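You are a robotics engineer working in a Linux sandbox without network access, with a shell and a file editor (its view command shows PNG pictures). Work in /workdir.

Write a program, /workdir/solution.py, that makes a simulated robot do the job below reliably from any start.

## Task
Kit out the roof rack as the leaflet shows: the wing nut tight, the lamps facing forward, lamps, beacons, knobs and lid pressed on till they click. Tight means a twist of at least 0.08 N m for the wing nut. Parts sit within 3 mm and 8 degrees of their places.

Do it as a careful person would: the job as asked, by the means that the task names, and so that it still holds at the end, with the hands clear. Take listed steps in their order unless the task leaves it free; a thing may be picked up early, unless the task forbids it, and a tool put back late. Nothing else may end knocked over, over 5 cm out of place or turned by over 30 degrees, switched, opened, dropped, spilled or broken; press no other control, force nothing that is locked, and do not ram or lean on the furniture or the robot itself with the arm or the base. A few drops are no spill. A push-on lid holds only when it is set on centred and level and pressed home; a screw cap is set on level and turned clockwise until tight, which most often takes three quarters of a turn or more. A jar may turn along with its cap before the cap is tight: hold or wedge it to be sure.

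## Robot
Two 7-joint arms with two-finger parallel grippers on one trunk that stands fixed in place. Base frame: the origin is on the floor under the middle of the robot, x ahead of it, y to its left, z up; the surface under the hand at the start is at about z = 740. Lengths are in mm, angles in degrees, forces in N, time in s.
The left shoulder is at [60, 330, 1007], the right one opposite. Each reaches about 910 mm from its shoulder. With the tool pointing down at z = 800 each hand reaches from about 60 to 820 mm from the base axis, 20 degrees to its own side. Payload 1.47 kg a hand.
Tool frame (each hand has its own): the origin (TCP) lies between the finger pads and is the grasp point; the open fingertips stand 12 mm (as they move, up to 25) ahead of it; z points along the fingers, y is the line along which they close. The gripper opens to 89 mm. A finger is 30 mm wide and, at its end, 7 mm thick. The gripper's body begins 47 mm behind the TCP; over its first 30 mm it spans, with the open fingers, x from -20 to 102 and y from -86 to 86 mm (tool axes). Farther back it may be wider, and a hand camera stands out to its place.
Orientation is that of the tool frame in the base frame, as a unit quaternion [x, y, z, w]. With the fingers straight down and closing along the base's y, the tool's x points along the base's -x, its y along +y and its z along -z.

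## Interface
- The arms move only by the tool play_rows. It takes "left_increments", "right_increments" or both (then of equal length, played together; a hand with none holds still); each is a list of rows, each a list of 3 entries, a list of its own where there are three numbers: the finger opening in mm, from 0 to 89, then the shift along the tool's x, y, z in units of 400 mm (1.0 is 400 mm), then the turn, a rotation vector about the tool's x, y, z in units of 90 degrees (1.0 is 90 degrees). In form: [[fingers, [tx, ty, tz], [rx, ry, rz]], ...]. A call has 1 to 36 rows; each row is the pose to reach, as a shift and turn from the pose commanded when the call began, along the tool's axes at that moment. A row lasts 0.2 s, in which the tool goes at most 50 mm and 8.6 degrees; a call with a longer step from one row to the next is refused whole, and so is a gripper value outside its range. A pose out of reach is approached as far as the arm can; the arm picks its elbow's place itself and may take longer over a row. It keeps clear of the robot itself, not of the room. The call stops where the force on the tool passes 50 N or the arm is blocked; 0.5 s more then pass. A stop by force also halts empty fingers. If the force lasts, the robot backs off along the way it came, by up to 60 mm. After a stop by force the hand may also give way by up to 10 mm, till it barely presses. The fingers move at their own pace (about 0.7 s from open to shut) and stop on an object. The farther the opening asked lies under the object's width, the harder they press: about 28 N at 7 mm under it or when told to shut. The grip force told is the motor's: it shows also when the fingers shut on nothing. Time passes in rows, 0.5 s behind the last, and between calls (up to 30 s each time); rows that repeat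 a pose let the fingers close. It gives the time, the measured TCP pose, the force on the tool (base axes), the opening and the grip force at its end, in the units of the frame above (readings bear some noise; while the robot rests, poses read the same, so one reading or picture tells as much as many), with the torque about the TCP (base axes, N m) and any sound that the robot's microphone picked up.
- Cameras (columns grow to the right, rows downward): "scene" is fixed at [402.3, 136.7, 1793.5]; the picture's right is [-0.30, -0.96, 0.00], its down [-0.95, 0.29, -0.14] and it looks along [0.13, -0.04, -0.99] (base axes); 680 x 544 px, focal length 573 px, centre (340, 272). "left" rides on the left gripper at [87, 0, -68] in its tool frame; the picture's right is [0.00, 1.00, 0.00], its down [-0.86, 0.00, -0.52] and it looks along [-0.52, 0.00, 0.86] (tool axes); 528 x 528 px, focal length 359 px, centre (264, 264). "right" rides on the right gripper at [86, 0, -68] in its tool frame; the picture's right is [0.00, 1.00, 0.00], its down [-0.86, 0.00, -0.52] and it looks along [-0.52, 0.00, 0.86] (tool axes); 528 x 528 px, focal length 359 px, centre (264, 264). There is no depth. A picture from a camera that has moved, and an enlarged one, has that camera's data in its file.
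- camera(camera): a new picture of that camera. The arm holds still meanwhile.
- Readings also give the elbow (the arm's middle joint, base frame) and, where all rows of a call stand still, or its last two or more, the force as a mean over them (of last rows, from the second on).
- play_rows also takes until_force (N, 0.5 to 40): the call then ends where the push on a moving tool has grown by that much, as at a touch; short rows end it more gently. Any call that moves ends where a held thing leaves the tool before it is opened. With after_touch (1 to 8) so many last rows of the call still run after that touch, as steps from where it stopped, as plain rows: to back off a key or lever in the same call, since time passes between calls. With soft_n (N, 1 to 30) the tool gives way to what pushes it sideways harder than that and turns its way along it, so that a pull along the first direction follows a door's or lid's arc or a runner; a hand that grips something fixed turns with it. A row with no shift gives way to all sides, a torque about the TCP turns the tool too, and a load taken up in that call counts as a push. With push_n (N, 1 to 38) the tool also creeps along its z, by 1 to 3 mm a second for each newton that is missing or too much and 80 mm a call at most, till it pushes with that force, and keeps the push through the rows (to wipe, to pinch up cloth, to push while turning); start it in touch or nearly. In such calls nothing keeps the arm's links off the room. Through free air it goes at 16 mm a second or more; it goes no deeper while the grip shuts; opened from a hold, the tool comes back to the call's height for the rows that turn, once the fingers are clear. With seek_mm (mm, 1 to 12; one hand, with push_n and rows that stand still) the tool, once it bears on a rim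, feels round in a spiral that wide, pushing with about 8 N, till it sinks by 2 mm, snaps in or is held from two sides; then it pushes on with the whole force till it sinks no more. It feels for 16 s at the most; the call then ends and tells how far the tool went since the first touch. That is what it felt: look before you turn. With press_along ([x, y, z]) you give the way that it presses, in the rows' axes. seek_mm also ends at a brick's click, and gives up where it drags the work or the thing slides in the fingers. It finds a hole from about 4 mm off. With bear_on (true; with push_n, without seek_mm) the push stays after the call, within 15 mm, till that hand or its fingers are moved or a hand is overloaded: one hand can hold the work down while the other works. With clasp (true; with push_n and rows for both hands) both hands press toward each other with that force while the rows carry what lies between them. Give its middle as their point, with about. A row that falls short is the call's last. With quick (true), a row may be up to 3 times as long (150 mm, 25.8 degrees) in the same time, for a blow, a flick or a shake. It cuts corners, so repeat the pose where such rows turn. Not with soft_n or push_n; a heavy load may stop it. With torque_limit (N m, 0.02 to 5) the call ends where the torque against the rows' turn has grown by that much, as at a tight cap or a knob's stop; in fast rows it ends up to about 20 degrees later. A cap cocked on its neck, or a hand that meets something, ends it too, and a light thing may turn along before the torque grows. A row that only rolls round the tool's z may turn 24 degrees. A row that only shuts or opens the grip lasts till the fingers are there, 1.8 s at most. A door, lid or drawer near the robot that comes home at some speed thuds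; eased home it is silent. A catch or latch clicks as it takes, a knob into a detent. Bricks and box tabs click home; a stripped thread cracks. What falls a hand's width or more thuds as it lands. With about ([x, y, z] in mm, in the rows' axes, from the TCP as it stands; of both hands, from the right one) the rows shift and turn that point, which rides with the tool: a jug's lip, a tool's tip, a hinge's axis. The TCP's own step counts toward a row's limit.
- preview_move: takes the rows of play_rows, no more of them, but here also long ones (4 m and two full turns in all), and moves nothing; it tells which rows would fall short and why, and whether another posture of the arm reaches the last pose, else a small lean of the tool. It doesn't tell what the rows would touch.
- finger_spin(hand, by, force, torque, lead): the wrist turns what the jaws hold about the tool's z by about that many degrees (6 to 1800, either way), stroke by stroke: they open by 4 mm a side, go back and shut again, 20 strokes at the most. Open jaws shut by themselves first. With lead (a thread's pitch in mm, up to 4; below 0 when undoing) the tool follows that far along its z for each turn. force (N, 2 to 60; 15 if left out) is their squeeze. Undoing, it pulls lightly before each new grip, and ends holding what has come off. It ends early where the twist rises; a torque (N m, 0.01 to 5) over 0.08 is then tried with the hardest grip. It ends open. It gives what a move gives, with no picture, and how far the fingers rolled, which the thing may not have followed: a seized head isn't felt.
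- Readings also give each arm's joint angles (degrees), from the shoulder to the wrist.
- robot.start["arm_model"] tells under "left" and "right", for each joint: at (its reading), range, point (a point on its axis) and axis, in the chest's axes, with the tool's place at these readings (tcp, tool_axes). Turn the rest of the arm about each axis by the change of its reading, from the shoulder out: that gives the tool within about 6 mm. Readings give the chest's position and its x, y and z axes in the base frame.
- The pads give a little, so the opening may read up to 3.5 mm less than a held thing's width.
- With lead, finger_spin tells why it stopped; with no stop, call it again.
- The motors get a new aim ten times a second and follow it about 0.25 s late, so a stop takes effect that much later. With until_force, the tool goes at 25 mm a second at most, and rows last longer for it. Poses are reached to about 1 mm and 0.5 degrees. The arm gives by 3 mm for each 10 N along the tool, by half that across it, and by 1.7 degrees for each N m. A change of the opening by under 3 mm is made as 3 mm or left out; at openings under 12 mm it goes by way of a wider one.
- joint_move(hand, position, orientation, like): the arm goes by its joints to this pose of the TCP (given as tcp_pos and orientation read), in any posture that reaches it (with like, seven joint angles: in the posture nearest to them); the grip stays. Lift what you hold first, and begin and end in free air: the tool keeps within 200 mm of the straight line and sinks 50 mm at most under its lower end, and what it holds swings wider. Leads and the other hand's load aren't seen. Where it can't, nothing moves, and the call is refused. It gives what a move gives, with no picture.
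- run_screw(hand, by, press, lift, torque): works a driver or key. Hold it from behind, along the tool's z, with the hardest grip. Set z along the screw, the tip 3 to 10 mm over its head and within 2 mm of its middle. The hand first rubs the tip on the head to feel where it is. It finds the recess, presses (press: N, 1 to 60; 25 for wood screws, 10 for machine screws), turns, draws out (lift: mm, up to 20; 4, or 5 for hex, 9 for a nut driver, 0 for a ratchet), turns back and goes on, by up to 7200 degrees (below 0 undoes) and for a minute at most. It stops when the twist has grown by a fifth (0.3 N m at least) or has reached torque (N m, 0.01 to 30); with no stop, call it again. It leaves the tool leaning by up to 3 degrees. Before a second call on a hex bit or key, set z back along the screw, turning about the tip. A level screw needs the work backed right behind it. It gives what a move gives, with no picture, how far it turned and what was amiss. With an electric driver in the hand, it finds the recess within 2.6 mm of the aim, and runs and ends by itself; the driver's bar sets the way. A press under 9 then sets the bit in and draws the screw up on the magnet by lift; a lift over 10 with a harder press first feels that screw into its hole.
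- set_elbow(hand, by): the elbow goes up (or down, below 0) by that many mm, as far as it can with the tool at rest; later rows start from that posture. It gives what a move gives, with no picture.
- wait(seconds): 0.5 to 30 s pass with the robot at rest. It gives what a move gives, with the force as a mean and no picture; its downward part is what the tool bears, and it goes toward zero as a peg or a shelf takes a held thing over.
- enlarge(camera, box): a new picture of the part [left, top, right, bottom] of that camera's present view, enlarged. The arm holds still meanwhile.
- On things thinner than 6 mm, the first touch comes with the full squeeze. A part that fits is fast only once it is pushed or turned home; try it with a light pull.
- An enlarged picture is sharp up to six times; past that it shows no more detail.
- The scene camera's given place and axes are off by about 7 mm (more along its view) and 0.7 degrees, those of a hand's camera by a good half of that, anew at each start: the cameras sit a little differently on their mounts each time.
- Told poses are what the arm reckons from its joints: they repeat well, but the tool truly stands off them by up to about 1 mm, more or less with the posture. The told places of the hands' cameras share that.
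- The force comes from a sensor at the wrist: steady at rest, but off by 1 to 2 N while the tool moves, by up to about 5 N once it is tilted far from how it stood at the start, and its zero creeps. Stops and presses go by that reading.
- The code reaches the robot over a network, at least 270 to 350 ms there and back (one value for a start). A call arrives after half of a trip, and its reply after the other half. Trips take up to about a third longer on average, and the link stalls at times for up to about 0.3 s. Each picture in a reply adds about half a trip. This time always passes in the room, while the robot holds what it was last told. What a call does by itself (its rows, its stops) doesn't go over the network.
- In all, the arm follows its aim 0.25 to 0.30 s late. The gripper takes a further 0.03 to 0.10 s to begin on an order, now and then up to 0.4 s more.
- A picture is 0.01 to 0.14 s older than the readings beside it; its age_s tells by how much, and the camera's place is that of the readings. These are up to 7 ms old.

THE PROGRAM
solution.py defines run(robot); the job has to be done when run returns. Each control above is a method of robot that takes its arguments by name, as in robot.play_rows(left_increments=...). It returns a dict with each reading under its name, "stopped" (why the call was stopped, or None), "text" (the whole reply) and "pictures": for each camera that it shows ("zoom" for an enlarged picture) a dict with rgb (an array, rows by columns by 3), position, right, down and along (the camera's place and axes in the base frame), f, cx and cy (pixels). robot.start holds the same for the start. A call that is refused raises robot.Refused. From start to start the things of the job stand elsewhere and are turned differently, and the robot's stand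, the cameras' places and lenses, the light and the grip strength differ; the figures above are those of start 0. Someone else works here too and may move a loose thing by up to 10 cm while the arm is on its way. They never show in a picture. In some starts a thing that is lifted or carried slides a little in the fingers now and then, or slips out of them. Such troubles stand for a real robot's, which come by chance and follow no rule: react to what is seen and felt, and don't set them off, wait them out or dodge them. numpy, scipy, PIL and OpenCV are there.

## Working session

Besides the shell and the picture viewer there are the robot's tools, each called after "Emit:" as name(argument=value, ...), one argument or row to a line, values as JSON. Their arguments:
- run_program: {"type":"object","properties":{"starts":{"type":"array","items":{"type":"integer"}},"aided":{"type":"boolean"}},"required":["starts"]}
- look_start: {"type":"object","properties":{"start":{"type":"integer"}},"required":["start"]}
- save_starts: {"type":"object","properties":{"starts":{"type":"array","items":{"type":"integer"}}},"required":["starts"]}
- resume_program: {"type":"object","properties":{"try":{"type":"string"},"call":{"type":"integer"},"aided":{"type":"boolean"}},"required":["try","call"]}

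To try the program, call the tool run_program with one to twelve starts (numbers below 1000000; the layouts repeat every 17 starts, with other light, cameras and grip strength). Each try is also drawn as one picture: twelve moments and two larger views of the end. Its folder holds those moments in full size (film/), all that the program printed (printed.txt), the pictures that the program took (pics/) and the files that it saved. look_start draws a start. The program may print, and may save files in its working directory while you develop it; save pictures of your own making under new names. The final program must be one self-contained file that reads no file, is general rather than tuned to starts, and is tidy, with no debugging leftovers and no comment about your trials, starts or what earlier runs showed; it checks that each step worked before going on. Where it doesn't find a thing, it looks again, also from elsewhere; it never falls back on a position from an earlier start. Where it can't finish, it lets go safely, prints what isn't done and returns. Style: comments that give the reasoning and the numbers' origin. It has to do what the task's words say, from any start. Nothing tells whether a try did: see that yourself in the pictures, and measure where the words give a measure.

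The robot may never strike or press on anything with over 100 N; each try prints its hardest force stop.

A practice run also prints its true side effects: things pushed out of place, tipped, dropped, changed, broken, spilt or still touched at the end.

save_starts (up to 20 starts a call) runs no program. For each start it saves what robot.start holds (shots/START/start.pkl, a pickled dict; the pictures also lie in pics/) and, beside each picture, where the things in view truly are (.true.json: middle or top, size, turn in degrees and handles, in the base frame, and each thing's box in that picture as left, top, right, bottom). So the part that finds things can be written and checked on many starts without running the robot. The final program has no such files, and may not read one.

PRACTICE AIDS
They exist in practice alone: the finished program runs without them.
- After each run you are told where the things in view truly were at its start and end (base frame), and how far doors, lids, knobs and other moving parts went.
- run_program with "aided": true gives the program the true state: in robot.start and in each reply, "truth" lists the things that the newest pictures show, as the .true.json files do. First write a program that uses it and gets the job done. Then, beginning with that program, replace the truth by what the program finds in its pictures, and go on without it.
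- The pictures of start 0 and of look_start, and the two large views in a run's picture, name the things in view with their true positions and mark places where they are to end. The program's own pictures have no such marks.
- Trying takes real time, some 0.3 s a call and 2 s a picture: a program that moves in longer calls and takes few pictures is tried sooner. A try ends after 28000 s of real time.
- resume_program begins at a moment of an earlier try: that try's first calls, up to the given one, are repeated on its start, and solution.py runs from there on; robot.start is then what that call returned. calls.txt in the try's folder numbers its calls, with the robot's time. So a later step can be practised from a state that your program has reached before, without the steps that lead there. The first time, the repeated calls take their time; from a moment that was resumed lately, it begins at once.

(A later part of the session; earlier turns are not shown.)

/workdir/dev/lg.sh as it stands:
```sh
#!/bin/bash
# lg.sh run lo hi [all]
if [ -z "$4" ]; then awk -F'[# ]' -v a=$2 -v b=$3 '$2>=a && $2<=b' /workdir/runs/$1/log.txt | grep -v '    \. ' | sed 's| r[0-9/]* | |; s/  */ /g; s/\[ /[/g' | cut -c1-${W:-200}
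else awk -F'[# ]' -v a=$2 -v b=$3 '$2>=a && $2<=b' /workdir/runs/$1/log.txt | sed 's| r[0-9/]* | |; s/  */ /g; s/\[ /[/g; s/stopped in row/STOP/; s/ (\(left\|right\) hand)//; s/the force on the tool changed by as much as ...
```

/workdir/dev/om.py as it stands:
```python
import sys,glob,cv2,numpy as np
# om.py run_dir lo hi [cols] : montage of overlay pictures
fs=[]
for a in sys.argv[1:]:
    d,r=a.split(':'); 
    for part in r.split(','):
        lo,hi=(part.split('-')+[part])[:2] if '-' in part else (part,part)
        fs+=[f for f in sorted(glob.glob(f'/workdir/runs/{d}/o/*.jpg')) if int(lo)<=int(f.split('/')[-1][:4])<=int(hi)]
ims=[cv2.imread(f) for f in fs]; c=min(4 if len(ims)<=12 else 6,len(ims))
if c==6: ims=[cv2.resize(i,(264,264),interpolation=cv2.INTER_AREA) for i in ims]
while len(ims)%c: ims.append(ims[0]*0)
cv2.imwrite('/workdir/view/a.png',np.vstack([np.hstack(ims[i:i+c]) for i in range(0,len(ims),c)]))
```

View /workdir/view/a.png

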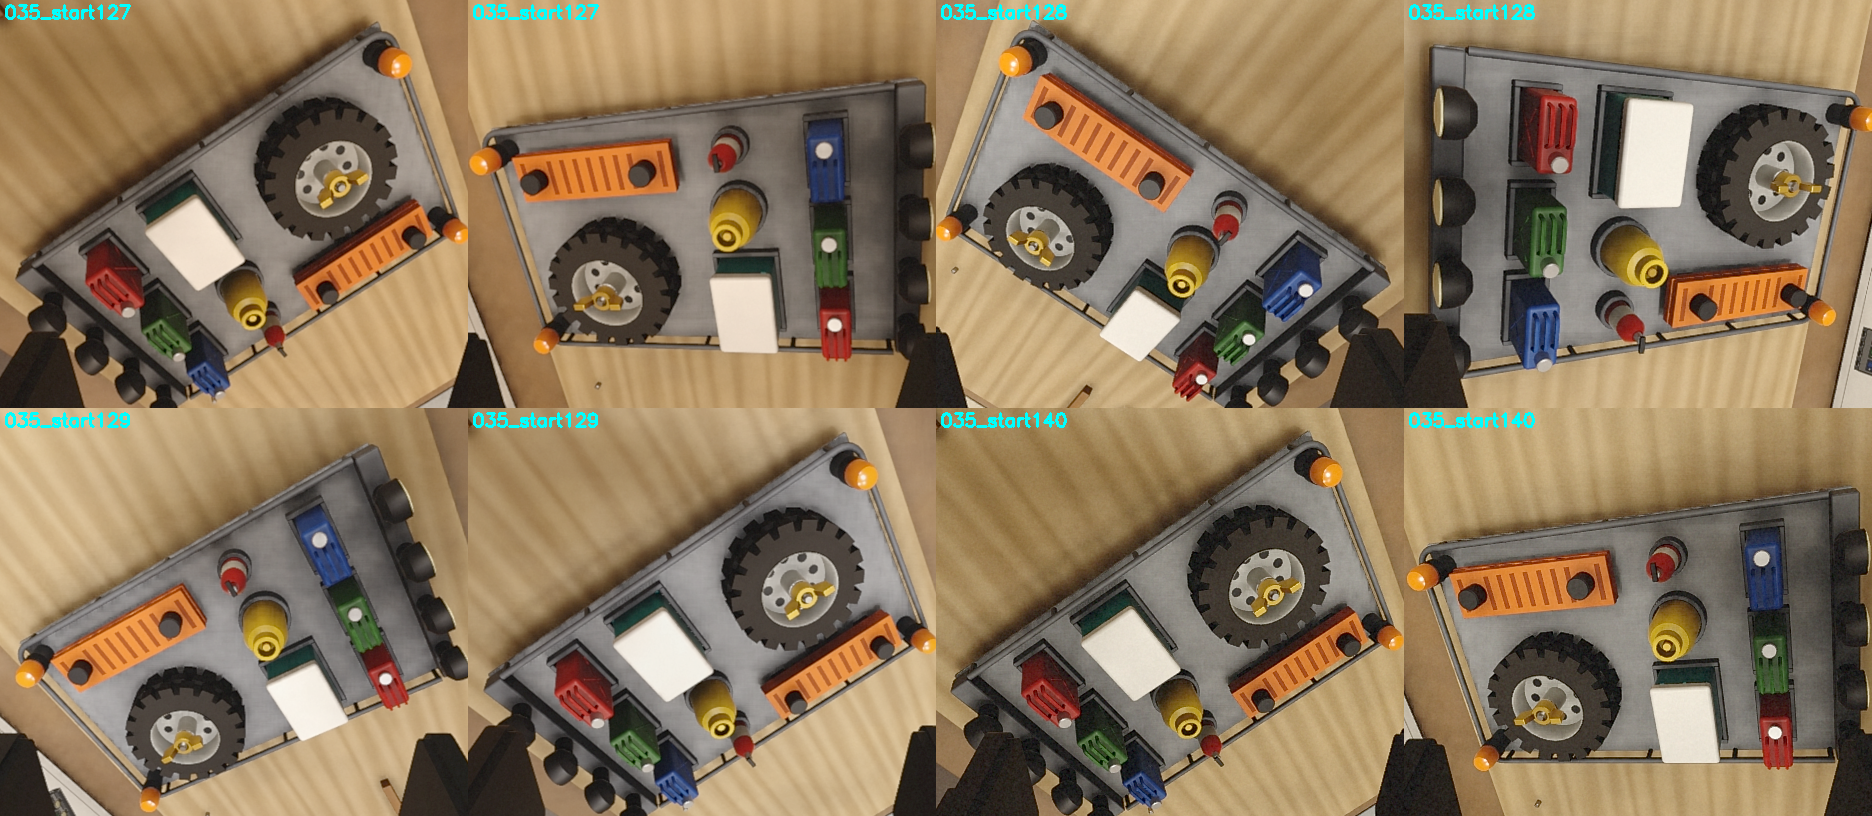

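Emit:
run_program(
  starts=[130,131,132,133],
  aided=true,
)

```text
start 130: the program ran to its end; ended at 3231 s after 1281 calls; force stops 0; side effects: none; picture: runs/036_start130/film.png
truly, at the start (base frame, mm): model jerry can middle [443.0, -125.0, 772.0], turned 19.0 degrees; model jerry can middle [619.0, -116.0, 772.0], turned 65.0 degrees; model jerry can middle [405.0, -16.0, 772.0], turned 93.0 degrees; model cooler middle [539.0, -261.0, 753.0], turned -173.0 degrees; model gas bottle middle [758.0, 64.0, 754.0], turned 89.0 degrees; model fire extinguisher middle [365.0, -183.0, 748.0], turned -106.0 degrees; spare wheel middle [657.0, 315.0, 764.0], turned -90.0 degrees; sand ladder middle [497.0, 345.0, 762.0], turned -90.0 degrees; sand ladder middle [497.0, 283.0, 762.0], turned -90.0 degrees; cooler lid middle [708.0, -91.0, 755.0], turned -32.0 degrees; wing nut middle [728.0, 167.0, 748.0], turned -65.0 degrees; ladder knob middle [413.0, 183.0, 755.0], turned 18.0 degrees; ladder knob middle [652.0, 218.0, 755.0], turned 126.0 degrees; beacon middle [702.0, 395.0, 748.0], turned 21.0 degrees; beacon middle [808.0, 318.0, 748.0], turned 7.0 degrees; spot lamp middle [508.0, 202.0, 757.0], turned -159.0 degrees
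truly, at the end (base frame, mm): model jerry can middle [478.0, 122.0, 792.0], turned -90.0 degrees; model jerry can middle [479.0, 72.0, 792.0], turned -90.0 degrees; model jerry can middle [478.0, 22.0, 792.0], turned -90.0 degrees; model cooler middle [532.0, 114.0, 782.0], turned -90.0 degrees; model gas bottle middle [532.0, 55.0, 792.0], turned -15.0 degrees; model fire extinguisher middle [533.0, 14.0, 792.0], turned -90.0 degrees; spare wheel middle [622.0, 99.0, 784.0], turned -169.0 degrees; sand ladder middle [618.0, 20.0, 786.0], turned -90.0 degrees; cooler lid middle [532.0, 114.0, 797.0], turned -90.0 degrees; wing nut middle [623.0, 99.0, 807.0], turned 0.0 degrees; ladder knob middle [654.0, 20.0, 796.0], turned -152.0 degrees; ladder knob middle [582.0, 20.0, 796.0], turned 141.0 degrees; beacon middle [683.0, 140.0, 794.0], turned -113.0 degrees; beacon middle [824.0, 307.0, 748.0], turned -4.0 degrees; spot lamp middle [437.0, 53.0, 799.0], turned -89.0 degrees; spot lamp middle [437.0, 129.0, 799.0], turned -90.0 degrees
Trouble with the beacon: no room can be made for the beacon.
Trouble with the beacon: no room can be made for the beacon.
Trouble with the beacon: no room can be made for the beacon.
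Trouble with the beacon: no room can be made for the beacon.
Trouble with the beacon: no room can be made for the beacon.
Trouble with the beacon: no room can be made for the beacon.
Trouble with the beacon: no room can be made for the beacon.
Trouble with the beacon: no room can be made for the beacon.
Trouble with the beacon: no room can be made for the beacon.
Trouble with the beacon: no room can be made for the beacon.
Trouble with the beacon: no room can be made for the beacon.
Trouble with the beacon: no room can be made for the beacon.
Trouble with the beacon: no room can be made for the beacon.
Trouble with the beacon: no room can be made for the beacon.
Trouble with the beacon: no room can be made for the beacon.
Trouble with the beacon: no room can be made for the beacon.
Trouble with the beacon: no room can be made for the beacon.
Trouble with the beacon: no room can be made for the beacon.
Trouble with the beacon: no room can be made for the beacon.
Trouble with the beacon: no room can be made for the beacon.
Trouble with the beacon: no room can be made for the beacon.
Trouble with the beacon: no room can be made for the beacon.
Trouble with the beacon: no room can be made for the beacon.
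Trouble with the beacon: no room can be made for the beacon.
Not done: beacon.

start 131: the program ran to its end; ended at 2162 s after 990 calls; force stops 0; side effects: none; picture: runs/036_start131/film.png
truly, at the start (base frame, mm): model jerry can middle [796.0, -2.0, 757.0], turned -162.0 degrees; model jerry can middle [456.0, 140.0, 772.0], turned 22.0 degrees; model jerry can middle [732.0, -266.0, 772.0], turned 160.0 degrees; model cooler middle [434.0, -83.0, 760.0], turned -102.0 degrees; model gas bottle middle [571.0, -196.0, 772.0], turned 121.0 degrees; model fire extinguisher middle [505.0, -167.0, 772.0], turned 158.0 degrees; spare wheel middle [662.0, 334.0, 762.0], turned -82.0 degrees; sand ladder middle [547.0, 295.0, 762.0], turned -90.0 degrees; sand ladder middle [547.0, 233.0, 762.0], turned -90.0 degrees; cooler lid middle [703.0, -185.0, 755.0], turned 3.0 degrees; wing nut middle [709.0, 124.0, 755.0], turned -2.0 degrees; ladder knob middle [529.0, 130.0, 755.0], turned -129.0 degrees; ladder knob middle [771.0, 192.0, 755.0], turned -85.0 degrees; beacon middle [763.0, 289.0, 757.0], turned 100.0 degrees; beacon middle [503.0, -116.0, 758.0], turned -47.0 degrees; spot lamp middle [576.0, -293.0, 752.0], turned -15.0 degrees
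truly, at the end (base frame, mm): model jerry can middle [529.0, 71.0, 792.0], turned -90.0 degrees; model jerry can middle [528.0, 20.0, 792.0], turned -90.0 degrees; model jerry can middle [528.0, -29.0, 792.0], turned -90.0 degrees; model cooler middle [582.0, 62.0, 782.0], turned -90.0 degrees; model gas bottle middle [582.0, 3.0, 792.0], turned -176.0 degrees; model fire extinguisher middle [582.0, -38.0, 792.0], turned -90.0 degrees; spare wheel middle [672.0, 47.0, 784.0], turned 111.0 degrees; sand ladder middle [668.0, -32.0, 780.0], turned -90.0 degrees; sand ladder middle [668.0, -32.0, 786.0], turned -90.0 degrees; cooler lid middle [582.0, 62.0, 797.0], turned 90.0 degrees; wing nut middle [672.0, 47.0, 807.0], turned 0.0 degrees; ladder knob middle [703.0, -32.0, 796.0], turned -111.0 degrees; ladder knob middle [631.0, -32.0, 796.0], turned -125.0 degrees; beacon middle [732.0, 88.0, 794.0], turned 72.0 degrees; beacon middle [732.0, -48.0, 794.0], turned -26.0 degrees; spot lamp middle [486.0, 1.0, 799.0], turned -91.0 degrees
The rack is kitted out.

start 132: the program ran to its end; ended at 2764 s after 1307 calls; force stops 0; side effects: none; picture: runs/036_start132/film.png
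truly, at the start (base frame, mm): model jerry can middle [465.0, -232.0, 772.0], turned 60.0 degrees; model jerry can middle [801.0, -2.0, 763.0], turned 35.0 degrees; model jerry can middle [498.0, -353.0, 763.0], turned 156.0 degrees; model cooler middle [645.0, -270.0, 762.0], turned -136.0 degrees; model gas bottle middle [747.0, -185.0, 772.0], turned 83.0 degrees; model fire extinguisher middle [509.0, -280.0, 772.0], turned -173.0 degrees; spare wheel middle [681.0, 174.0, 764.0], turned 162.0 degrees; sand ladder middle [547.0, 245.0, 762.0], turned -90.0 degrees; sand ladder middle [547.0, 183.0, 762.0], turned -90.0 degrees; cooler lid middle [566.0, -233.0, 755.0], turned 101.0 degrees; wing nut middle [794.0, 75.0, 746.0], turned 10.0 degrees; ladder knob middle [535.0, 137.0, 755.0], turned -2.0 degrees; ladder knob middle [547.0, 282.0, 747.0], turned -168.0 degrees; beacon middle [414.0, 193.0, 748.0], turned 146.0 degrees; beacon middle [582.0, 97.0, 757.0], turned -24.0 degrees; spot lamp middle [766.0, -269.0, 757.0], turned 60.0 degrees
truly, at the end (base frame, mm): model jerry can middle [528.0, 21.0, 792.0], turned -90.0 degrees; model jerry can middle [528.0, -29.0, 792.0], turned -90.0 degrees; model jerry can middle [528.0, -79.0, 792.0], turned -90.0 degrees; model cooler middle [581.0, 12.0, 782.0], turned -90.0 degrees; model gas bottle middle [582.0, -48.0, 792.0], turned 79.0 degrees; model fire extinguisher middle [582.0, -87.0, 792.0], turned -90.0 degrees; spare wheel middle [672.0, -2.0, 784.0], turned 61.0 degrees; sand ladder middle [668.0, -81.0, 786.0], turned 90.0 degrees; sand ladder middle [668.0, -81.0, 780.0], turned -90.0 degrees; cooler lid middle [581.0, 12.0, 797.0], turned 90.0 degrees; wing nut middle [672.0, -2.0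, 807.0], turned 0.0 degrees; ladder knob middle [703.0, -81.0, 796.0], turned 18.0 degrees; ladder knob middle [631.0, -81.0, 796.0], turned -143.0 degrees; beacon middle [732.0, -97.0, 794.0], turned 38.0 degrees; beacon middle [732.0, 39.0, 794.0], turned -61.0 degrees; spot lamp middle [486.0, 27.0, 799.0], turned -89.0 degrees
Trouble with the beacon: the beacon slipped out of the fingers.
Trouble with the gas bottle: the gas bottle slipped out of the fingers.
The rack is kitted out.

start 133: the program ran to its end; ended at 2403 s after 1106 calls; force stops 0; side effects: none; picture: runs/036_start133/film.png
truly, at the start (base frame, mm): model jerry can middle [606.0, -270.0, 772.0], turned 90.0 degrees; model jerry can middle [799.0, -188.0, 757.0], turned -1.0 degrees; model jerry can middle [585.0, -316.0, 748.0], turned 37.0 degrees; model cooler middle [706.0, -283.0, 762.0], turned -87.0 degrees; model gas bottle middle [539.0, -198.0, 772.0], turned 35.0 degrees; model fire extinguisher middle [568.0, -94.0, 772.0], turned -15.0 degrees; spare wheel middle [750.0, 286.0, 764.0], turned -46.0 degrees; sand ladder middle [547.0, 295.0, 762.0], turned -90.0 degrees; sand ladder middle [547.0, 233.0, 762.0], turned -90.0 degrees; cooler lid middle [440.0, -187.0, 754.0], turned 121.0 degrees; wing nut middle [777.0, 103.0, 753.0], turned 47.0 degrees; ladder knob middle [455.0, 217.0, 755.0], turned -98.0 degrees; ladder knob middle [720.0, 148.0, 755.0], turned -41.0 degrees; beacon middle [733.0, -91.0, 757.0], turned -178.0 degrees; beacon middle [469.0, 155.0, 757.0], turned -4.0 degrees; spot lamp middle [591.0, 152.0, 757.0], turned -80.0 degrees
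truly, at the end (base frame, mm): model jerry can middle [533.0, 88.0, 792.0], turned -97.0 degrees; model jerry can middle [526.0, 38.0, 792.0], turned -97.0 degrees; model jerry can middle [519.0, -12.0, 792.0], turned -97.0 degrees; model cooler middle [584.0, 73.0, 782.0], turned -97.0 degrees; model gas bottle middle [577.0, 13.0, 792.0], turned -85.0 degrees; model fire extinguisher middle [572.0, -26.0, 792.0], turned -100.0 degrees; spare wheel middle [672.0, 47.0, 784.0], turned -17.0 degrees; sand ladder middle [657.0, -32.0, 786.0], turned -97.0 degrees; sand ladder middle [657.0, -32.0, 780.0], turned -97.0 degrees; cooler lid middle [584.0, 73.0, 797.0], turned 83.0 degrees; wing nut middle [672.0, 46.0, 807.0], turned -7.0 degrees; ladder knob middle [693.0, -36.0, 796.0], turned -126.0 degrees; ladder knob middle [621.0, -27.0, 796.0], turned -131.0 degrees; beacon middle [737.0, 79.0, 794.0], turned -8.0 degrees; beacon middle [719.0, -56.0, 794.0], turned 87.0 degrees; spot lamp middle [482.0, 24.0, 799.0], turned -97.0 degrees
The rack is kitted out.
```

```bash
cd /workdir; python dev/summ.py 036
```

```text
036_start130 pre: 0whe:M(38)(34)(9)(9)(-2)<#72 rack 0.5 2.3 0.2> 1nut:<#82 cornered><#82 free wing nut><#96 cornered><#96 free wing nut><#110 cornered><#110 free wing nut>m54mM(10)(5)T0.19 2lad:M(1) 3lad:M(1) 4kno:M(2)P 5kno:M<#370 UNWIND [ 135.4>(3)P 6bea:<#409 cornered>mmM(2)P 7bea:<#486 cornered><#486 free beacon No><#499 cornered><#499 free beacon No><#514 cornered><#514 free beacon No><#514 no room can be made for the beacon><#524 cornered><#524 free beacon No><#524 no room can be made for the beacon><#534 cornered><#534 free beacon No><#534 no room can be made for the beacon><#544 cornered><#544 free beacon No><#544 no room can be made for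 the beacon><#554 cornered><#554 free beacon No><#554 no room can be made for the beacon><#564 cornered><#564 free beacon No><#564 no room can be made for the beacon><#574 cornered><#574 free beacon No><#574 no room can be made for the beacon><#584 cornered><#584 free beacon No><#584 no room can be made for the beacon> 8coo:M<#602 UNWIND [117.7>(-0) 9lid:M(1)P 10ext:mmmM(-1) 11bot:mmM(7)(0) 12can:M(0) 13can:M(-1) 14can:M(-0) 15lam:mmM(2)P 16lam:mM(7)(2)P 17lam:mM(2)P 18lam:mM(2)P 7bea:<#1129 cornered><#1129 free beacon No><#1129 no room can be made for the beacon><#1139 cornered><#1139 free beacon No><#1139 no room can be made for the beacon><#1149 cornered><#1149 free beacon No><#1149 no room can be made for the beacon><#1159 cornered><#1159 free beacon No><#1159 no room can be made for the beacon><#1169 cornered><#1169 free beacon No><#1169 no room can be made for the beacon><#1179 cornered><#1179 free beacon No><#1179 no room can be made for the beacon><#1189 cornered><#1189 free beacon No><#1189 no room can be made for the beacon><#1199 cornered><#1199 free beacon No><#1199 no room can be made for the beacon> 7bea:<#1209 cornered><#1209 free beacon No><#1209 no room can be made for the beacon><#1219 cornered><#1219 free beacon No><#1219 no room can be made for the beacon><#1229 cornered><#1229 free beacon No><#1229 no room can be made for the beacon><#1239 cornered><#1239 free beacon No><#1239 no room can be made for the beacon><#1249 cornered><#1249 free beacon No><#1249 no room can be made for the beacon><#1259 cornered><#1259 free beacon No><#1259 no room can be made for the beacon><#1269 cornered><#1269 free beacon No><#1269 no room can be made for the beacon><#1279 cornered><#1279 free beacon No><#1279 no room can be made for the beacon> END18 t3231
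036_start131 pre: 0whe:M(-1) 1nut:mmM(10)(5)T0.2 2lad:M(1) 3lad:<#257 UNWIND [ 109.1>M(1) 4kno:M(2)P 5kno:M(6)(6)(0)P 6bea:mM(6)(1)P<#414 gone lamp [ 63> 7bea:mM(6)(6)(-0)C 8coo:mM(-0) 9lid:M(1)P 10ext:M(8)(3) 11bot:M(7)(2) 12can:mmM(-1) 13can:M(-1) 14can:M(-0) 15lam:mM(6)(2)P 16lam:mM(2)P 17lam:<#846 cornered>mmM(2)P 18lam:<#920 cornered><#920 free lamp (11.>mM(2)P END19 t2162
036_start132 pre: 0whe:M(-0) 1nut:m55mM(10)(6)T0.26 2lad:M(1) 3lad:<#280 cornered><#280 free sand ladd><#298 cornered><#298 free sand ladd><#315 cornered><#315 free sand ladd><#332 cornered><#332 free sand ladd><#349 cornered><#349 free sand ladd><#366 cornered><#366 free sand ladd><#383 cornered><#383 free sand ladd><#400 cornered><#400 free sand ladd><#417 cornered><#417 free sand ladd><#434 cornered><#434 free sand ladd><#451 cornered><#451 free sand ladd><#468 cornered><#468 free sand ladd> 6bea:mM<#511 the beacon slipped out of the fingers>mmM(6)(5)(-0)C 7bea:mM(2)P 8coo:M(-1)<#671 gone knob [547> 9lid:M(1)P 10ext:M(8)(7)(-1) 11bot:M<#757 the gas bottle slipped out of the finger>M(-1) 12can:M(-0) 13can:M(3) 14can:M(-1) 15lam:mmM(5)(1)P 16lam:mmM(2)P 17lam:mM(5)(4)(0)P 18lam:mmM<#1130 UNWIND [-86.2>(2)P 3lad:mM(1) 4kno:mM(6)(3)P 5kno:M(7)(2)P END19 t2764
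036_start133 pre: 0whe:M(-2) 1nut:<#82 cornered><#82 free wing nut>mM(12)(5)T0.22<#225 rack -2.6 6.0 -7.5> 2lad:M(1) 3lad:M(1) 4kno:M(7)(3)P 5kno:M(7)(2)P 6bea:m48mmmmM(2)P 7bea:mmM(2)P 8coo:M(-1) 9lid:mM(2)P 10ext:M(7)(3) 11bot:M(-1) 12can:M(-0) 13can:mmM(-2) 14can:mM(6)(-1) 15lam:mM(5)(1)P 16lam:mmM(6)(3)P 17lam:mmM(6)(2)P 18lam:mmM(2)P END19 t2403
```

```bash
cd /workdir; W=170 dev/lg.sh 036_start130 400 524 | grep -v -E "glance|home\?|rack again"; echo; W=170 dev/lg.sh 036_start132 268 316 | grep -v -E "glance|home\?|rack again"; echo; W=150 dev/lg.sh 036_start133 200 226 a | grep -v glance
```

```text
#403 t932 look knob [401, 403] [653.59 19.81 795.13] tilt 0.0 yaw 0 c0.95 e0.85 ('ladder knob', [0.6, -0.2, -0.9], 0, -152.0)
#403 t932 === STEP 6 beacon
#409 t945 look beacon [406, 409] [808.57 317.9 746.91] tilt 92.7 yaw 124 c0.92 e0.89 ('beacon', [0.6, -0.1, -1.1], 93, 7.0)
#409 t945 cornered
#414 t961 look beacon [412, 414] [702.02 394.54 747.05] tilt 92.1 yaw 134 c0.93 e0.87 ('beacon', [0.0, -0.5, -0.9], 93, 21.0)
#414 t961 move beacon left 41.12 15.5 False [698.85 401.74 770.36 149.75 -97.74 2.77] [593.81 241.87 779.95 -127.28 127.28 0. ]
#416 t970 hover beacon [416] [701.97 394.33 747.01] tilt 92.0 yaw 114 c0.98 e0.81 [-0.04 -0.21 -0.04 0.06 0.03 0.06] ('beacon', [-0.0, -0.7, -1.0], 93, 21.0)
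#422 t981 slid? (0.8, 0.72) (0.8, 0.79)
#422 t981 held beacon [422] [594.29 235.6 783.06] tilt 90.9 yaw 87 c0.80 e0.72 [-0.6 -0.01 -0.02 -0. 0.72 0.23] ('beacon', [0.3, 0.6, -0.9], 91, -2.0)
#424 t986 set down [0.11 -0.29 -0.45]
#431 t997 look beacon [429, 431] [593.96 234.72 756.39] tilt 92.6 yaw 96 c0.97 e0.80 ('beacon', [-0.0, -0.3, -0.6], 93, -4.0)
#431 t997 move beacon left 25.3 15.5 False [594.05 244.55 777.19 123.95 122.82 -8.18] [593.81 252.3 776.31 85.85 -85.85 56.83]
#433 t1004 hover beacon [433] [594.34 235.27 756.3 ] tilt 92.5 yaw 89 c0.98 e0.89 [0.39 0.55 -0.09 0.06 0. -0.2 ] ('beacon', [0.3, 0.3, -0.7], 93, -4.0)
#440 t1019 held beacon [440] [593.66 234.83 786.14] tilt 18.0 yaw 90 c0.92 e0.83 [-0.44 -0.08 0.33 -0.02 -0.1 -0.27] ('beacon', [-0.3, -0.2, -0.9], 19, -136.0)
#442 t1024 set down [-0.19 -0.49 0.01]
#449 t1036 look beacon [447, 449] [593.26 239.12 759.46] tilt 0.0 yaw -8 c0.99 e0.87 ('beacon', [0.3, 0.1, -0.5], 0, -135.0)
#449 t1036 move beacon left 6.18 15.5 True [593.26 239.12 779.54 -100.35 -149.44 -0. ] [682.37 140.16 813.45 68.81 166.33 -0. ]
#451 t1044 hover beacon [451] [593.61 239.38 759.46] tilt 0.1 yaw 112 c0.99 e0.87 [0.35 0.27 0. -0.05 -0.04 -0.14] ('beacon', [0.6, 0.4, -0.5], 0, -135.0)
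#457 t1054 slid? (0.51, 0.79) (0.51, 0.8)
#457 t1054 held beacon [457] [682.98 140.36 811.81] tilt 0.8 yaw 135 c0.51 e0.79 [-0.48 0.12 -0.04 0.16 -0.36 -0. ] ('beacon', [1.0, -0.6, -1.2], 1, -112.0)
#461 t1061 high [-0.86 0.03 1.7 0.21 0.25 0.31]
#461 t1061 high [-0.86 0.03 1.7 0.21 0.25 0.31]
#461 t1061 high [-0.86 0.03 1.7 0.21 0.25 0.31]
#461 t1061 high [-0.86 0.03 1.7 0.21 0.25 0.31]
#461 t1061 high [-0.86 0.03 1.7 0.21 0.25 0.31]
#461 t1061 mounted beacon False
#470 t1083 pressed True 0 [-1.94 0.84 -0.44] 0.0
#480 t1101 look beacon [478, 480] [682.57 139.8 793.73] tilt 0.0 yaw -2 c0.99 e0.78 ('beacon', [-0.4, -0.2, -0.3], 0, -113.0)
#480 t1101 === STEP 7 beacon
#486 t1114 look beacon [483, 486] [808.69 317.6 747.01] tilt 92.8 yaw 124 c0.92 e0.90 ('beacon', [0.7, -0.4, -1.0], 93, 7.0)
#486 t1114 cornered
#486 t1114 free beacon None 83.34
#499 t1164 look beacon [497, 499] [814.83 311.67 747.03] tilt 92.8 yaw -166 c0.89 e0.88 ('beacon', [0.8, -0.3, -1.0], 93, 0.0)
#499 t1164 cornered
#499 t1164 free beacon None 85.11
#514 t1217 look beacon [512, 514] [824.64 307.46 747.37] tilt 92.4 yaw -104 c0.75 e0.88 ('beacon', [0.6, 0.5, -0.6], 93, -4.0)
#514 t1217 cornered
#514 t1217 free beacon None None
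#514 t1217 TROUBLE no room can be made for the beacon
#524 t1252 look beacon [522, 524] [824.67 307.08 746.71] tilt 92.7 yaw -105 c0.88 e0.91 ('beacon', [0.7, 0.1, -1.3], 93, -4.0)
#524 t1252 cornered
#524 t1252 free beacon None None
#524 t1252 TROUBLE no room can be made for the beacon

#274 t612 look sand ladder [271, 274] [668.51 -79.96 779.94] tilt 0.0 yaw 0 c0.99 e0.85 ('sand ladder', [0.5, 1.0, -0.1], 0, -90.0)
#274 t612 === STEP 3 sand ladder
#280 t624 look sand ladder [277, 280] [547.32 245.57 761.13] tilt 0.5 yaw -0 c0.96 e0.89 ('sand ladder', [0.3, 0.6, -0.9], 0, -90.0)
#280 t624 cornered
#280 t624 free sand ladder (8.07, 30.0) None
#283 t634 hover sand ladder [283] [547.01 246.08 761.56] tilt 0.4 yaw -0 c0.52 e0.83 [-0.31 0.51 0.43 -0.09 0.09 0.02] ('sand ladder', [0.0, 1.1, -0.4], 0, -90.0)
#289 t644 held sand ladder [289] [648.44 152.29 777.75] tilt 0.8 yaw 0 c0.20 e0.89 [0.19 0.01 -0.61 -0.12 0.31 -0.06] ('sand ladder', [0.4, 0.3, -0.2], 0, -90.0)
#291 t650 set down [0.2 0.21 0.18]
#298 t661 look sand ladder [296, 298] [649.51 151.13 751.3 ] tilt 0.0 yaw -0 c0.97 e0.85 ('sand ladder', [0.5, 1.1, -0.7], 0, -90.0)
#298 t661 cornered
#298 t661 free sand ladder (10.56, 30.0) None
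#300 t665 hover sand ladder [300] [649.58 151.09 751.57] tilt 0.1 yaw -0 c0.62 e0.89 [0.08 -0.04 0.26 0.06 -0.11 0.03] ('sand ladder', [0.6, 1.1, -0.4], 0, -90.0)
#306 t674 held sand ladder [306] [649.05 151.6 777.09] tilt 0.2 yaw 0 c0.17 e0.89 [0.12 0.03 -0.35 -0.05 -0. -0.14] ('sand ladder', [0.0, 0.6, 0.1], 0, -90.0)
#308 t679 set down [0.96 -0.52 0.41]
#315 t689 look sand ladder [313, 315] [649.74 150.73 751.28] tilt 1.0 yaw 0 c0.98 e0.85 ('sand ladder', [-0.3, 0.7, -0.7], 0, -90.0)
#315 t689 cornered
#315 t689 free sand ladder (12.85, 30.0) None

#200 t465 . l [672. 47.7 836.5] tilt [-0.1 -0.2] gap 42.4 0.0 F [-0.2 0.1 -0.2] M [-0.01, -0.05, -0.01] 
#201 t466 . l [671.6 46.8 835.3] tilt [0.1 0.2] gap 42.4 0.0 F [-0.1 0.4 -0.3] M [-0.05, -0.01, -0.01] 
#202 t468 . l [671.6 46.6 835.6] tilt [0.1 0.2] gap 8.8 0.0 F [0.1 0.4 -0.2] M [-0.04, 0.01, -0.01] 
#203 t473 . l [671.9 47.2 835.8] tilt [-0.2 -0. ] gap 8.8 0.0 F [-0.4 0.3 0.2] M [-0.04, -0.02, 0.0] 
#204 t474 . l [671.7 47.6 835.4] tilt [-0.1 -0.1] gap 8.8 0.4 F [0.3 0.1 -0.5] M [0.02, -0.02, 0.01] 
#205 t475 . l [671.7 47.6 835.4] tilt [-0.1 -0.1] gap 41.6 0.1 F [0.2 0. -0.3] M [0.02, 0.02, 0.0] 
#206 t478 . l [671.2 47.7 835.8] tilt [0.2 -0.1] gap 42.0 0.1 F [0.1 0.7 0.1] M [-0.08, 0.01, -0.01] 
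#207 t479 . l [672.1 47.2 835.3] tilt [-0.3 0.2] gap 41.6 0.2 F [0.1 0. -0.1] M [0.0, 0.02, -0.01] 
#208 t480 . l [672.1 47.2 835.2] tilt [-0.3 0.2] gap 9.7 0.0 F [0.1 0.1 -0.1] M [-0.01, 0.01, 0.0] 
#209 t485 . l [671.3 48.1 834.7] tilt [0.1 -0.4] gap 9.2 0.4 F [0.7 0.5 -0.5] M [0.01, 0.03, 0.01] 
#210 t486 . l [671.5 46.6 836.1] tilt [-0. 0.3] gap 9.2 0.3 F [1.2 -0.5 -0.1] M [-0.01, -0.02, 0.01] 
#211 t488 . l [671.4 46.8 835.9] tilt [-0.1 0.4] gap 42.0 0.1 F [0. -0.2 -0.2] M [0.05, 0.0, 0.0] 
#212 t490 . l [672. 47.1 835.1] tilt [-0.1 0.2] gap 42.0 0.2 F [0. 0.4 -0.7] M [-0.04, -0.03, 0.0] 
#213 t492 . l [671.2 47.1 836.3] tilt [0.2 0. ] gap 42.0 0.0 F [-0.1 0.3 -0.1] M [-0.03, -0.01, 0.0] 
#214 t493 . l [671.4 47.1 835.6] tilt [0. 0.] gap 8.0 0.0 F [0.4 0. -0.3] M [0.0, -0.03, 0.0] 
#215 t497 . l [670.7 47.4 834.8] tilt [0.2 -0. ] gap 10.4 5.7 F [-0.7 0.2 -0.2] M [0.01, 0.02, 0.15] STOP 14: the torque grew by the amount asked 
#216 t498 . l [670.5 47.4 834.8] tilt [0.2 -0. ] gap 11.2 3.9 F [-0.1 0.1 -0.2] M [0.0, 0.03, 0.12] 
#216 t498 twist 0.12
#217 t500 . l [670.4 47.4 834.8] tilt [0.2 -0. ] gap 11.6 5.8 F [-0.3 0.3 -0.3] M [0.0, 0.01, 0.17] 
#217 t500 twist 0.17
#218 t501 . l [670.6 47.4 834.8] tilt [0. 0.1] gap 12.5 6.9 F [-2.5 1.2 1. ] M [0.04, 0.04, 0.23] 
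#218 t501 twist 0.23
#219 t503 . l [671. 48. 834.8] tilt [0.1 -0.1] gap 8.0 0.2 F [0.4 0.3 0. ] M [-0.03, 0.07, 0.01] STOP 3: the held thing left the tool 
#219 t503 twist 0.22
#220 t504 . l [670.8 47.6 834.8] tilt [0.1 -0.2] gap 42.0 0.0 F [0.1 0.4 0. ] M [-0.04, 0.0, 0.0] 
#221 t506 . l [671. 48. 859.9] tilt [0.1 -0.1] gap 42.0 0.1 F [0.1 0.1 -0.1] M [-0.01, 0.01, 0.0] 
#222 t509 . l [607.4 121. 977.2] tilt [12.9 -7.3] gap 88.8 0.0 F [0. -0.2 -0.2] M [0.04, -0.02, 0.01] 
#224 t516 . l [501.8 -8.9 969.3] tilt [24.9 -13.9] gap 88.8 0.1 F [0.2 0.2 -0.1] M [-0.02, 0.03, -0.04] 
#225 t516 rack again [-2.59 6.02 0.19 -0.14 -0.11 -7.45] [0.25, 0.28, 0.73]
#226 t520 . l [644.2 47.6 902.5] tilt [13.3 -6.3] gap 88.8 0.0 F [0.4 -0.3 0. ] M [0.05, 0.05, 0.01] 
```

```bash
cd /workdir/dev; cat rt.py | head -40; python om.py 036_start130:480-514 
```

```text
from rv import *
class R: pass
def job_of(run,name):
    r=R(); r.Refused=Exception; st=load_cp(run,name); r.start=st['start']
    return begin(r,f'/workdir/runs/{run}/cp_{name}.pkl')
def P6(v): return pose(Rotation.from_rotvec(v[3:],degrees=True).as_matrix(),v[:3])
if __name__=='__main__':
    job=job_of('022_start4','365'); arm=job.arms[0]; room=Room(job.scene)
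    a=P6([517,119.3,810.7,-146.85,-76.09,-32.56]); b=raised(P6([786.39,35.01,817.24,170.5,-24.93,37.8]),18.3)
    for T in a,b:
        j,ok,_=arm.chain.solve(T[None]); print(np.degrees(j).round(),ok,arm.chain.strain(T[None],room))
    arm.tool=a; arm.joints=arm.chain.solve(a[None])[0][0]; arm.gap=15.9
    path,j=arm.route(b,room); print(path is None)
    print(np.degrees(arm.chain.low),np.degrees(arm.chain.high))
    end,reached,_=arm.chain.solve(b[None]); share=np.linspace(0,1,41)[:,None]; blend=arm.joints+share*(end-arm.joints)
    points=np.vstack([p[::3] for p in hand_points(16,89)]); line=a[:3,3]+share*(b[:3,3]-a[:3,3]); ease=arm.chain.shoulder*[1,.6,1]+[420,0,-60]
    for bow in 0,.3,.6,1:
        path=poses(arm.chain.forward(blend)[0][:,:3,:3],line+bow*np.sin(np.pi*share)*(ease-line)); path[0],path[-1]=a,b
        lift=(15-room.headroom(room.roomy,path,points)).clip(0); print(lift.round()); lift=ndimage.maximum_filter1d(lift,5)
        height=path[:,2,3]+lift
        path[:,2,3]=np.minimum(np.maximum.accumulate(height),np.maximum.accumulate(height[::-1])[::-1])
        joints,fine,_=arm.chain.solve(path,blend); print(bow,fine*1,np.abs(np.diff(joints,axis=0)).max(1).round(1))
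```

View /workdir/runs/036_start130/film.png

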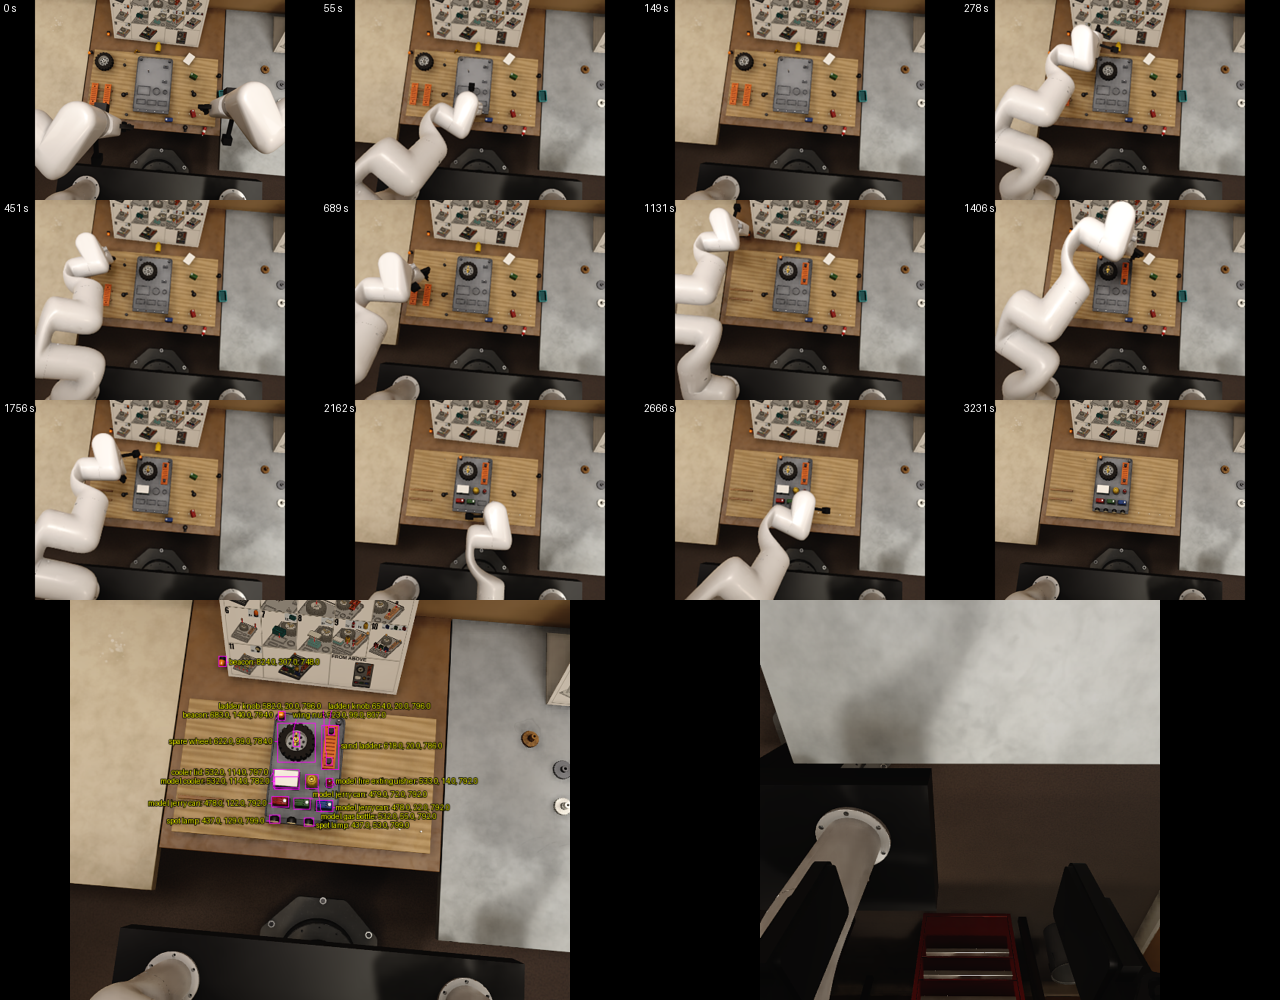

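View /workdir/view/a.png

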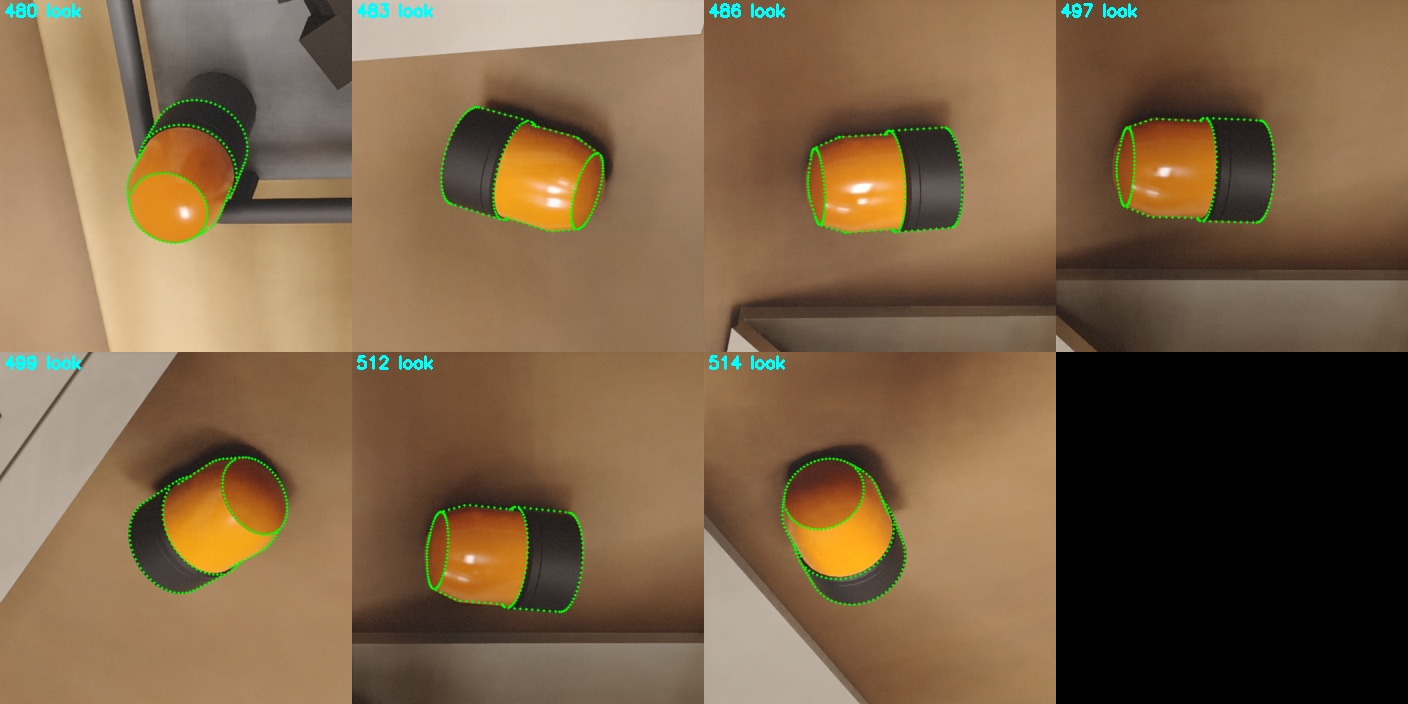

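```bash
cd /workdir/dev; cat rv.py | head -30; cat why.py | head -30; ls ../runs/036_start130/cp_4[78]* ../runs/036_start132/cp_2[78]*; W=150 ./lg.sh 036_start130 486 512 a | grep "  *\. " | head -30
```

```text
import sys,glob,pickle
exec(open('/workdir/dev/sol.py').read()); exec(open('/workdir/dev/hooks.py').read())
def note(*a): print(*a)
def view_of(run,call,cp=None):
    d=pickle.load(open(f'/workdir/runs/{run}/v/{call:04d}.pkl','rb')); lens=Lens(); lens.mount,lens.grey,lens.offset=d['mount'],d['grey'],d.get('offset',np.zeros(3))
    if cp: a=cp['arms'][d['side']=='right']; lens.mount,lens.grey=a['mount'],a['grey']; lens.offset=a.get('offset',np.zeros(3))
    v=View(dict(d['meta'],rgb=cv2.imdecode(d['png'],1)),lens,d['gap']); v.call=call; v.side=d['side']; v.truth=d['truth']; v.d=d; return v
def calls(run): return sorted(int(f[-8:-4]) for f in glob.glob(f'/workdir/runs/{run}/v/????.pkl'))
def load_cp(run,name):
    st=pickle.load(open(f'/workdir/runs/{run}/cp_{name}.pkl','rb')); st['start']=st.get('start') or pickle.load(open(f'/workdir/runs/{run}/cp_start.pkl','rb')); return st
def trace(*a): pass
def event(run,call):
    f=glob.glob(f'/workdir/runs/{run}/v/{call:04d}_*.pkl')[0]; e=pickle.load(open(f,'rb')); sc=scene_from(e['state'])
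    return e,sc,sc.parts[e['part']],[view_of(run,c) for c in e['views']]
def sheet(ims,cols,out='/workdir/view/a.png'):
    ims=list(ims)
    while len(ims)%cols: ims.append(np.zeros_like(ims[0]))
    cv2.imwrite(out,np.vstack([np.hstack(ims[i:i+cols]) for i in range(0,len(ims),cols)]))
PAL=dict(red=(0,0,255),orange=(0,128,255),yellow=(0,255,255),green=(0,255,0),teal=(200,200,0),blue=(255,0,0),black=(255,0,255),white=(255,255,255))
def classmap(sc,v):
    S=sc.colours(v); im=(v.rgb.mean(2,keepdims=True)*.5+np.zeros(3))
    for n,c in PAL.items():
        a=np.nan_to_num(S[n]).clip(0)[...,None]; im=im*(1-a)+a*np.array(c)
    im[np.isnan(S['black'])]*=[1,.6,.3]
    return im.astype('u1')

def refit(run,call):
    """repeats a logged fit with the present code; returns tag, found, overlay pictures"""
    e,sc,part,V=event(run,call); tag=e['tag']
    if tag=='look':
from case import *
ims=[]
for a in sys.argv[1:]:
    sc,arms,k,p=case(a); pl=Planner(sc,arms,p,[],True); room=pl.room
    tools=p.pose@pl.grips; lean=angle_between(tools[:,0,:3,2],-Z); sl=np.abs(tools[:,0,2,1])
    j=np.nonzero((lean<72)&(sl<.53))[0]
    st=np.min([x.chain.strain(tools[j,3],room) for x in arms],0); j=j[np.isfinite(st)]
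    best=[]
    for w in set(pl.widths[j]):
        jj=j[pl.widths[j]==w]; a_,k_=np.nonzero(np.isfinite(pl.prices[jj])); T=tools[jj[a_],k_]
        if not len(T): continue
        f,r=hand_points(w,w+7); hf=room.headroom(room.tight,T,f)-1; hr=room.headroom(room.roomy,T,r)-6; hb=room.headroom(room.tight,backed_off(T,14),f)-1
        m=np.minimum(np.minimum(hf,hb),hr); i=m.argmax(); best.append((m[i],w,hf[i],hr[i],T[i]))
    im=picture(sc,p,a+' '+p.kind.name,120)
    if best:
        m,w,hf,hr,T=max(best,key=lambda b:b[0]); f,r=hand_points(w,w+7)
        for pts,rel,mg in (f,room.tight,1),(r,room.roomy,6):
            P=moved(T,pts); h=P[:,2]-rel.at(P)-mg
            for q,hh in zip(P,h):
                u,v=(180-(q-p.middle)[[1,0]]*1.5).astype(int); cv2.circle(im,(u,v),2 if hh<0 else 0,(255,0,255) if hh<0 else (255,255,255),-1)
        print(a,p.kind.name,'reachable',len(j),'w',w,'fingers %.1f rest %.1f'%(hf,hr),'lean',angle_between(T[:3,2],-Z).round(),'leaflet',moved(inverse(sc.station),sc.leaflet[0])[[0,4],:2].round().tolist(),'at',moved(inverse(sc.station),p.middle).round())
    else: print(a,'nothing reachable')
    ims.append(im)
sheet(ims,4)
../runs/036_start130/cp_471.pkl
../runs/036_start130/cp_480.pkl
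../runs/036_start130/cp_486.pkl
../runs/036_start132/cp_274.pkl
../runs/036_start132/cp_280.pkl
#487 t1131 . l [784.5 335.1 799.7] tilt [14.9 -0.7] gap 0.0 19.8 F [-0.1 -0.1 -0.4] M [0.01, -0.01, -0.01] 
#488 t1134 . l [783.5 334.9 769.3] tilt [14.9 -0.2] gap 0.0 20.0 F [-0.2 -0.1 -0.5] M [0.01, -0.02, 0.0] 
#489 t1137 . l [803. 325.5 769.6] tilt [14.9 -0.3] gap 0.0 19.8 F [-1. 0.5 1.6] M [-0.05, -0.03, -0.02] 
#490 t1139 . l [802.5 325.3 809. ] tilt [14.9 -0.2] gap 0.0 20.0 F [0. 0.4 -0.6] M [-0.05, -0.01, -0.02] 
#491 t1144 . l [474.4 22.9 975.2] tilt [13. -6.6] gap 88.8 0.0 F [0.3 0.2 0. ] M [-0.03, 0.05, -0.01] 
#493 t1148 . l [644.2 42.6 983.7] tilt [-0.1 0.1] gap 88.8 0.0 F [0.2 0.1 -0.4] M [-0.03, 0.04, -0.01] 
#495 t1155 . l [797.8 319.8 830.8] tilt [14.7 -0.7] gap 88.8 0.2 F [-0.6 0.4 -0.3] M [-0.05, -0.07, -0.01] 
#498 t1164 . l [772.1 306.1 821.7] tilt [28.7 -0.8] gap 88.8 0.1 F [-0.2 0.5 -0.1] M [-0.05, -0.05, -0.03] 
#500 t1182 . l [780.4 319. 844.2] tilt [26.2 -0.9] gap 0.0 20.3 F [-0.2 -0.2 -0.3] M [0.02, -0.03, 0.01] 
#501 t1184 . l [781.5 320.5 800. ] tilt [26.9 -0.5] gap 0.0 20.3 F [-0.4 0. -0.4] M [-0.01, -0.07, -0.01] 
#502 t1188 . l [780.9 320.1 768.1] tilt [26.9 -0.5] gap 0.0 20.0 F [-0.2 0. -0.3] M [-0.01, -0.04, 0.0] 
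#503 t1191 . l [801.4 321.1 768.5] tilt [26.9 -0.5] gap 0.0 19.7 F [-0.2 0.2 -0.5] M [-0.03, -0.06, -0.01] 
#504 t1193 . l [801.3 321. 809.4] tilt [26.9 -0.5] gap 0.0 19.8 F [-0.1 0.2 -0.3] M [-0.03, -0.03, -0.02] 
#505 t1196 . l [556.7 171.4 977.5] tilt [13.4 -7.1] gap 88.8 0.0 F [-0.4 0.2 -1.5] M [-0.07, -0.07, 0.01] 
#507 t1202 . l [451.3 38.5 966.8] tilt [25.5 -12.7] gap 88.8 0.1 F [-0.3 0.3 -0.6] M [-0.05, -0.06, -0.01] 
#509 t1210 . l [758.6 282.2 903.6] tilt [16.8 1.7] gap 88.8 0.0 F [0.2 -0.2 -0.7] M [0.04, -0.01, 0.02] 
#510 t1212 . l [804.9 319.9 833.9] tilt [14.8 -0.3] gap 88.8 0.1 F [0.1 -0.1 -0.4] M [0.01, 0.0, 0.0] 
```

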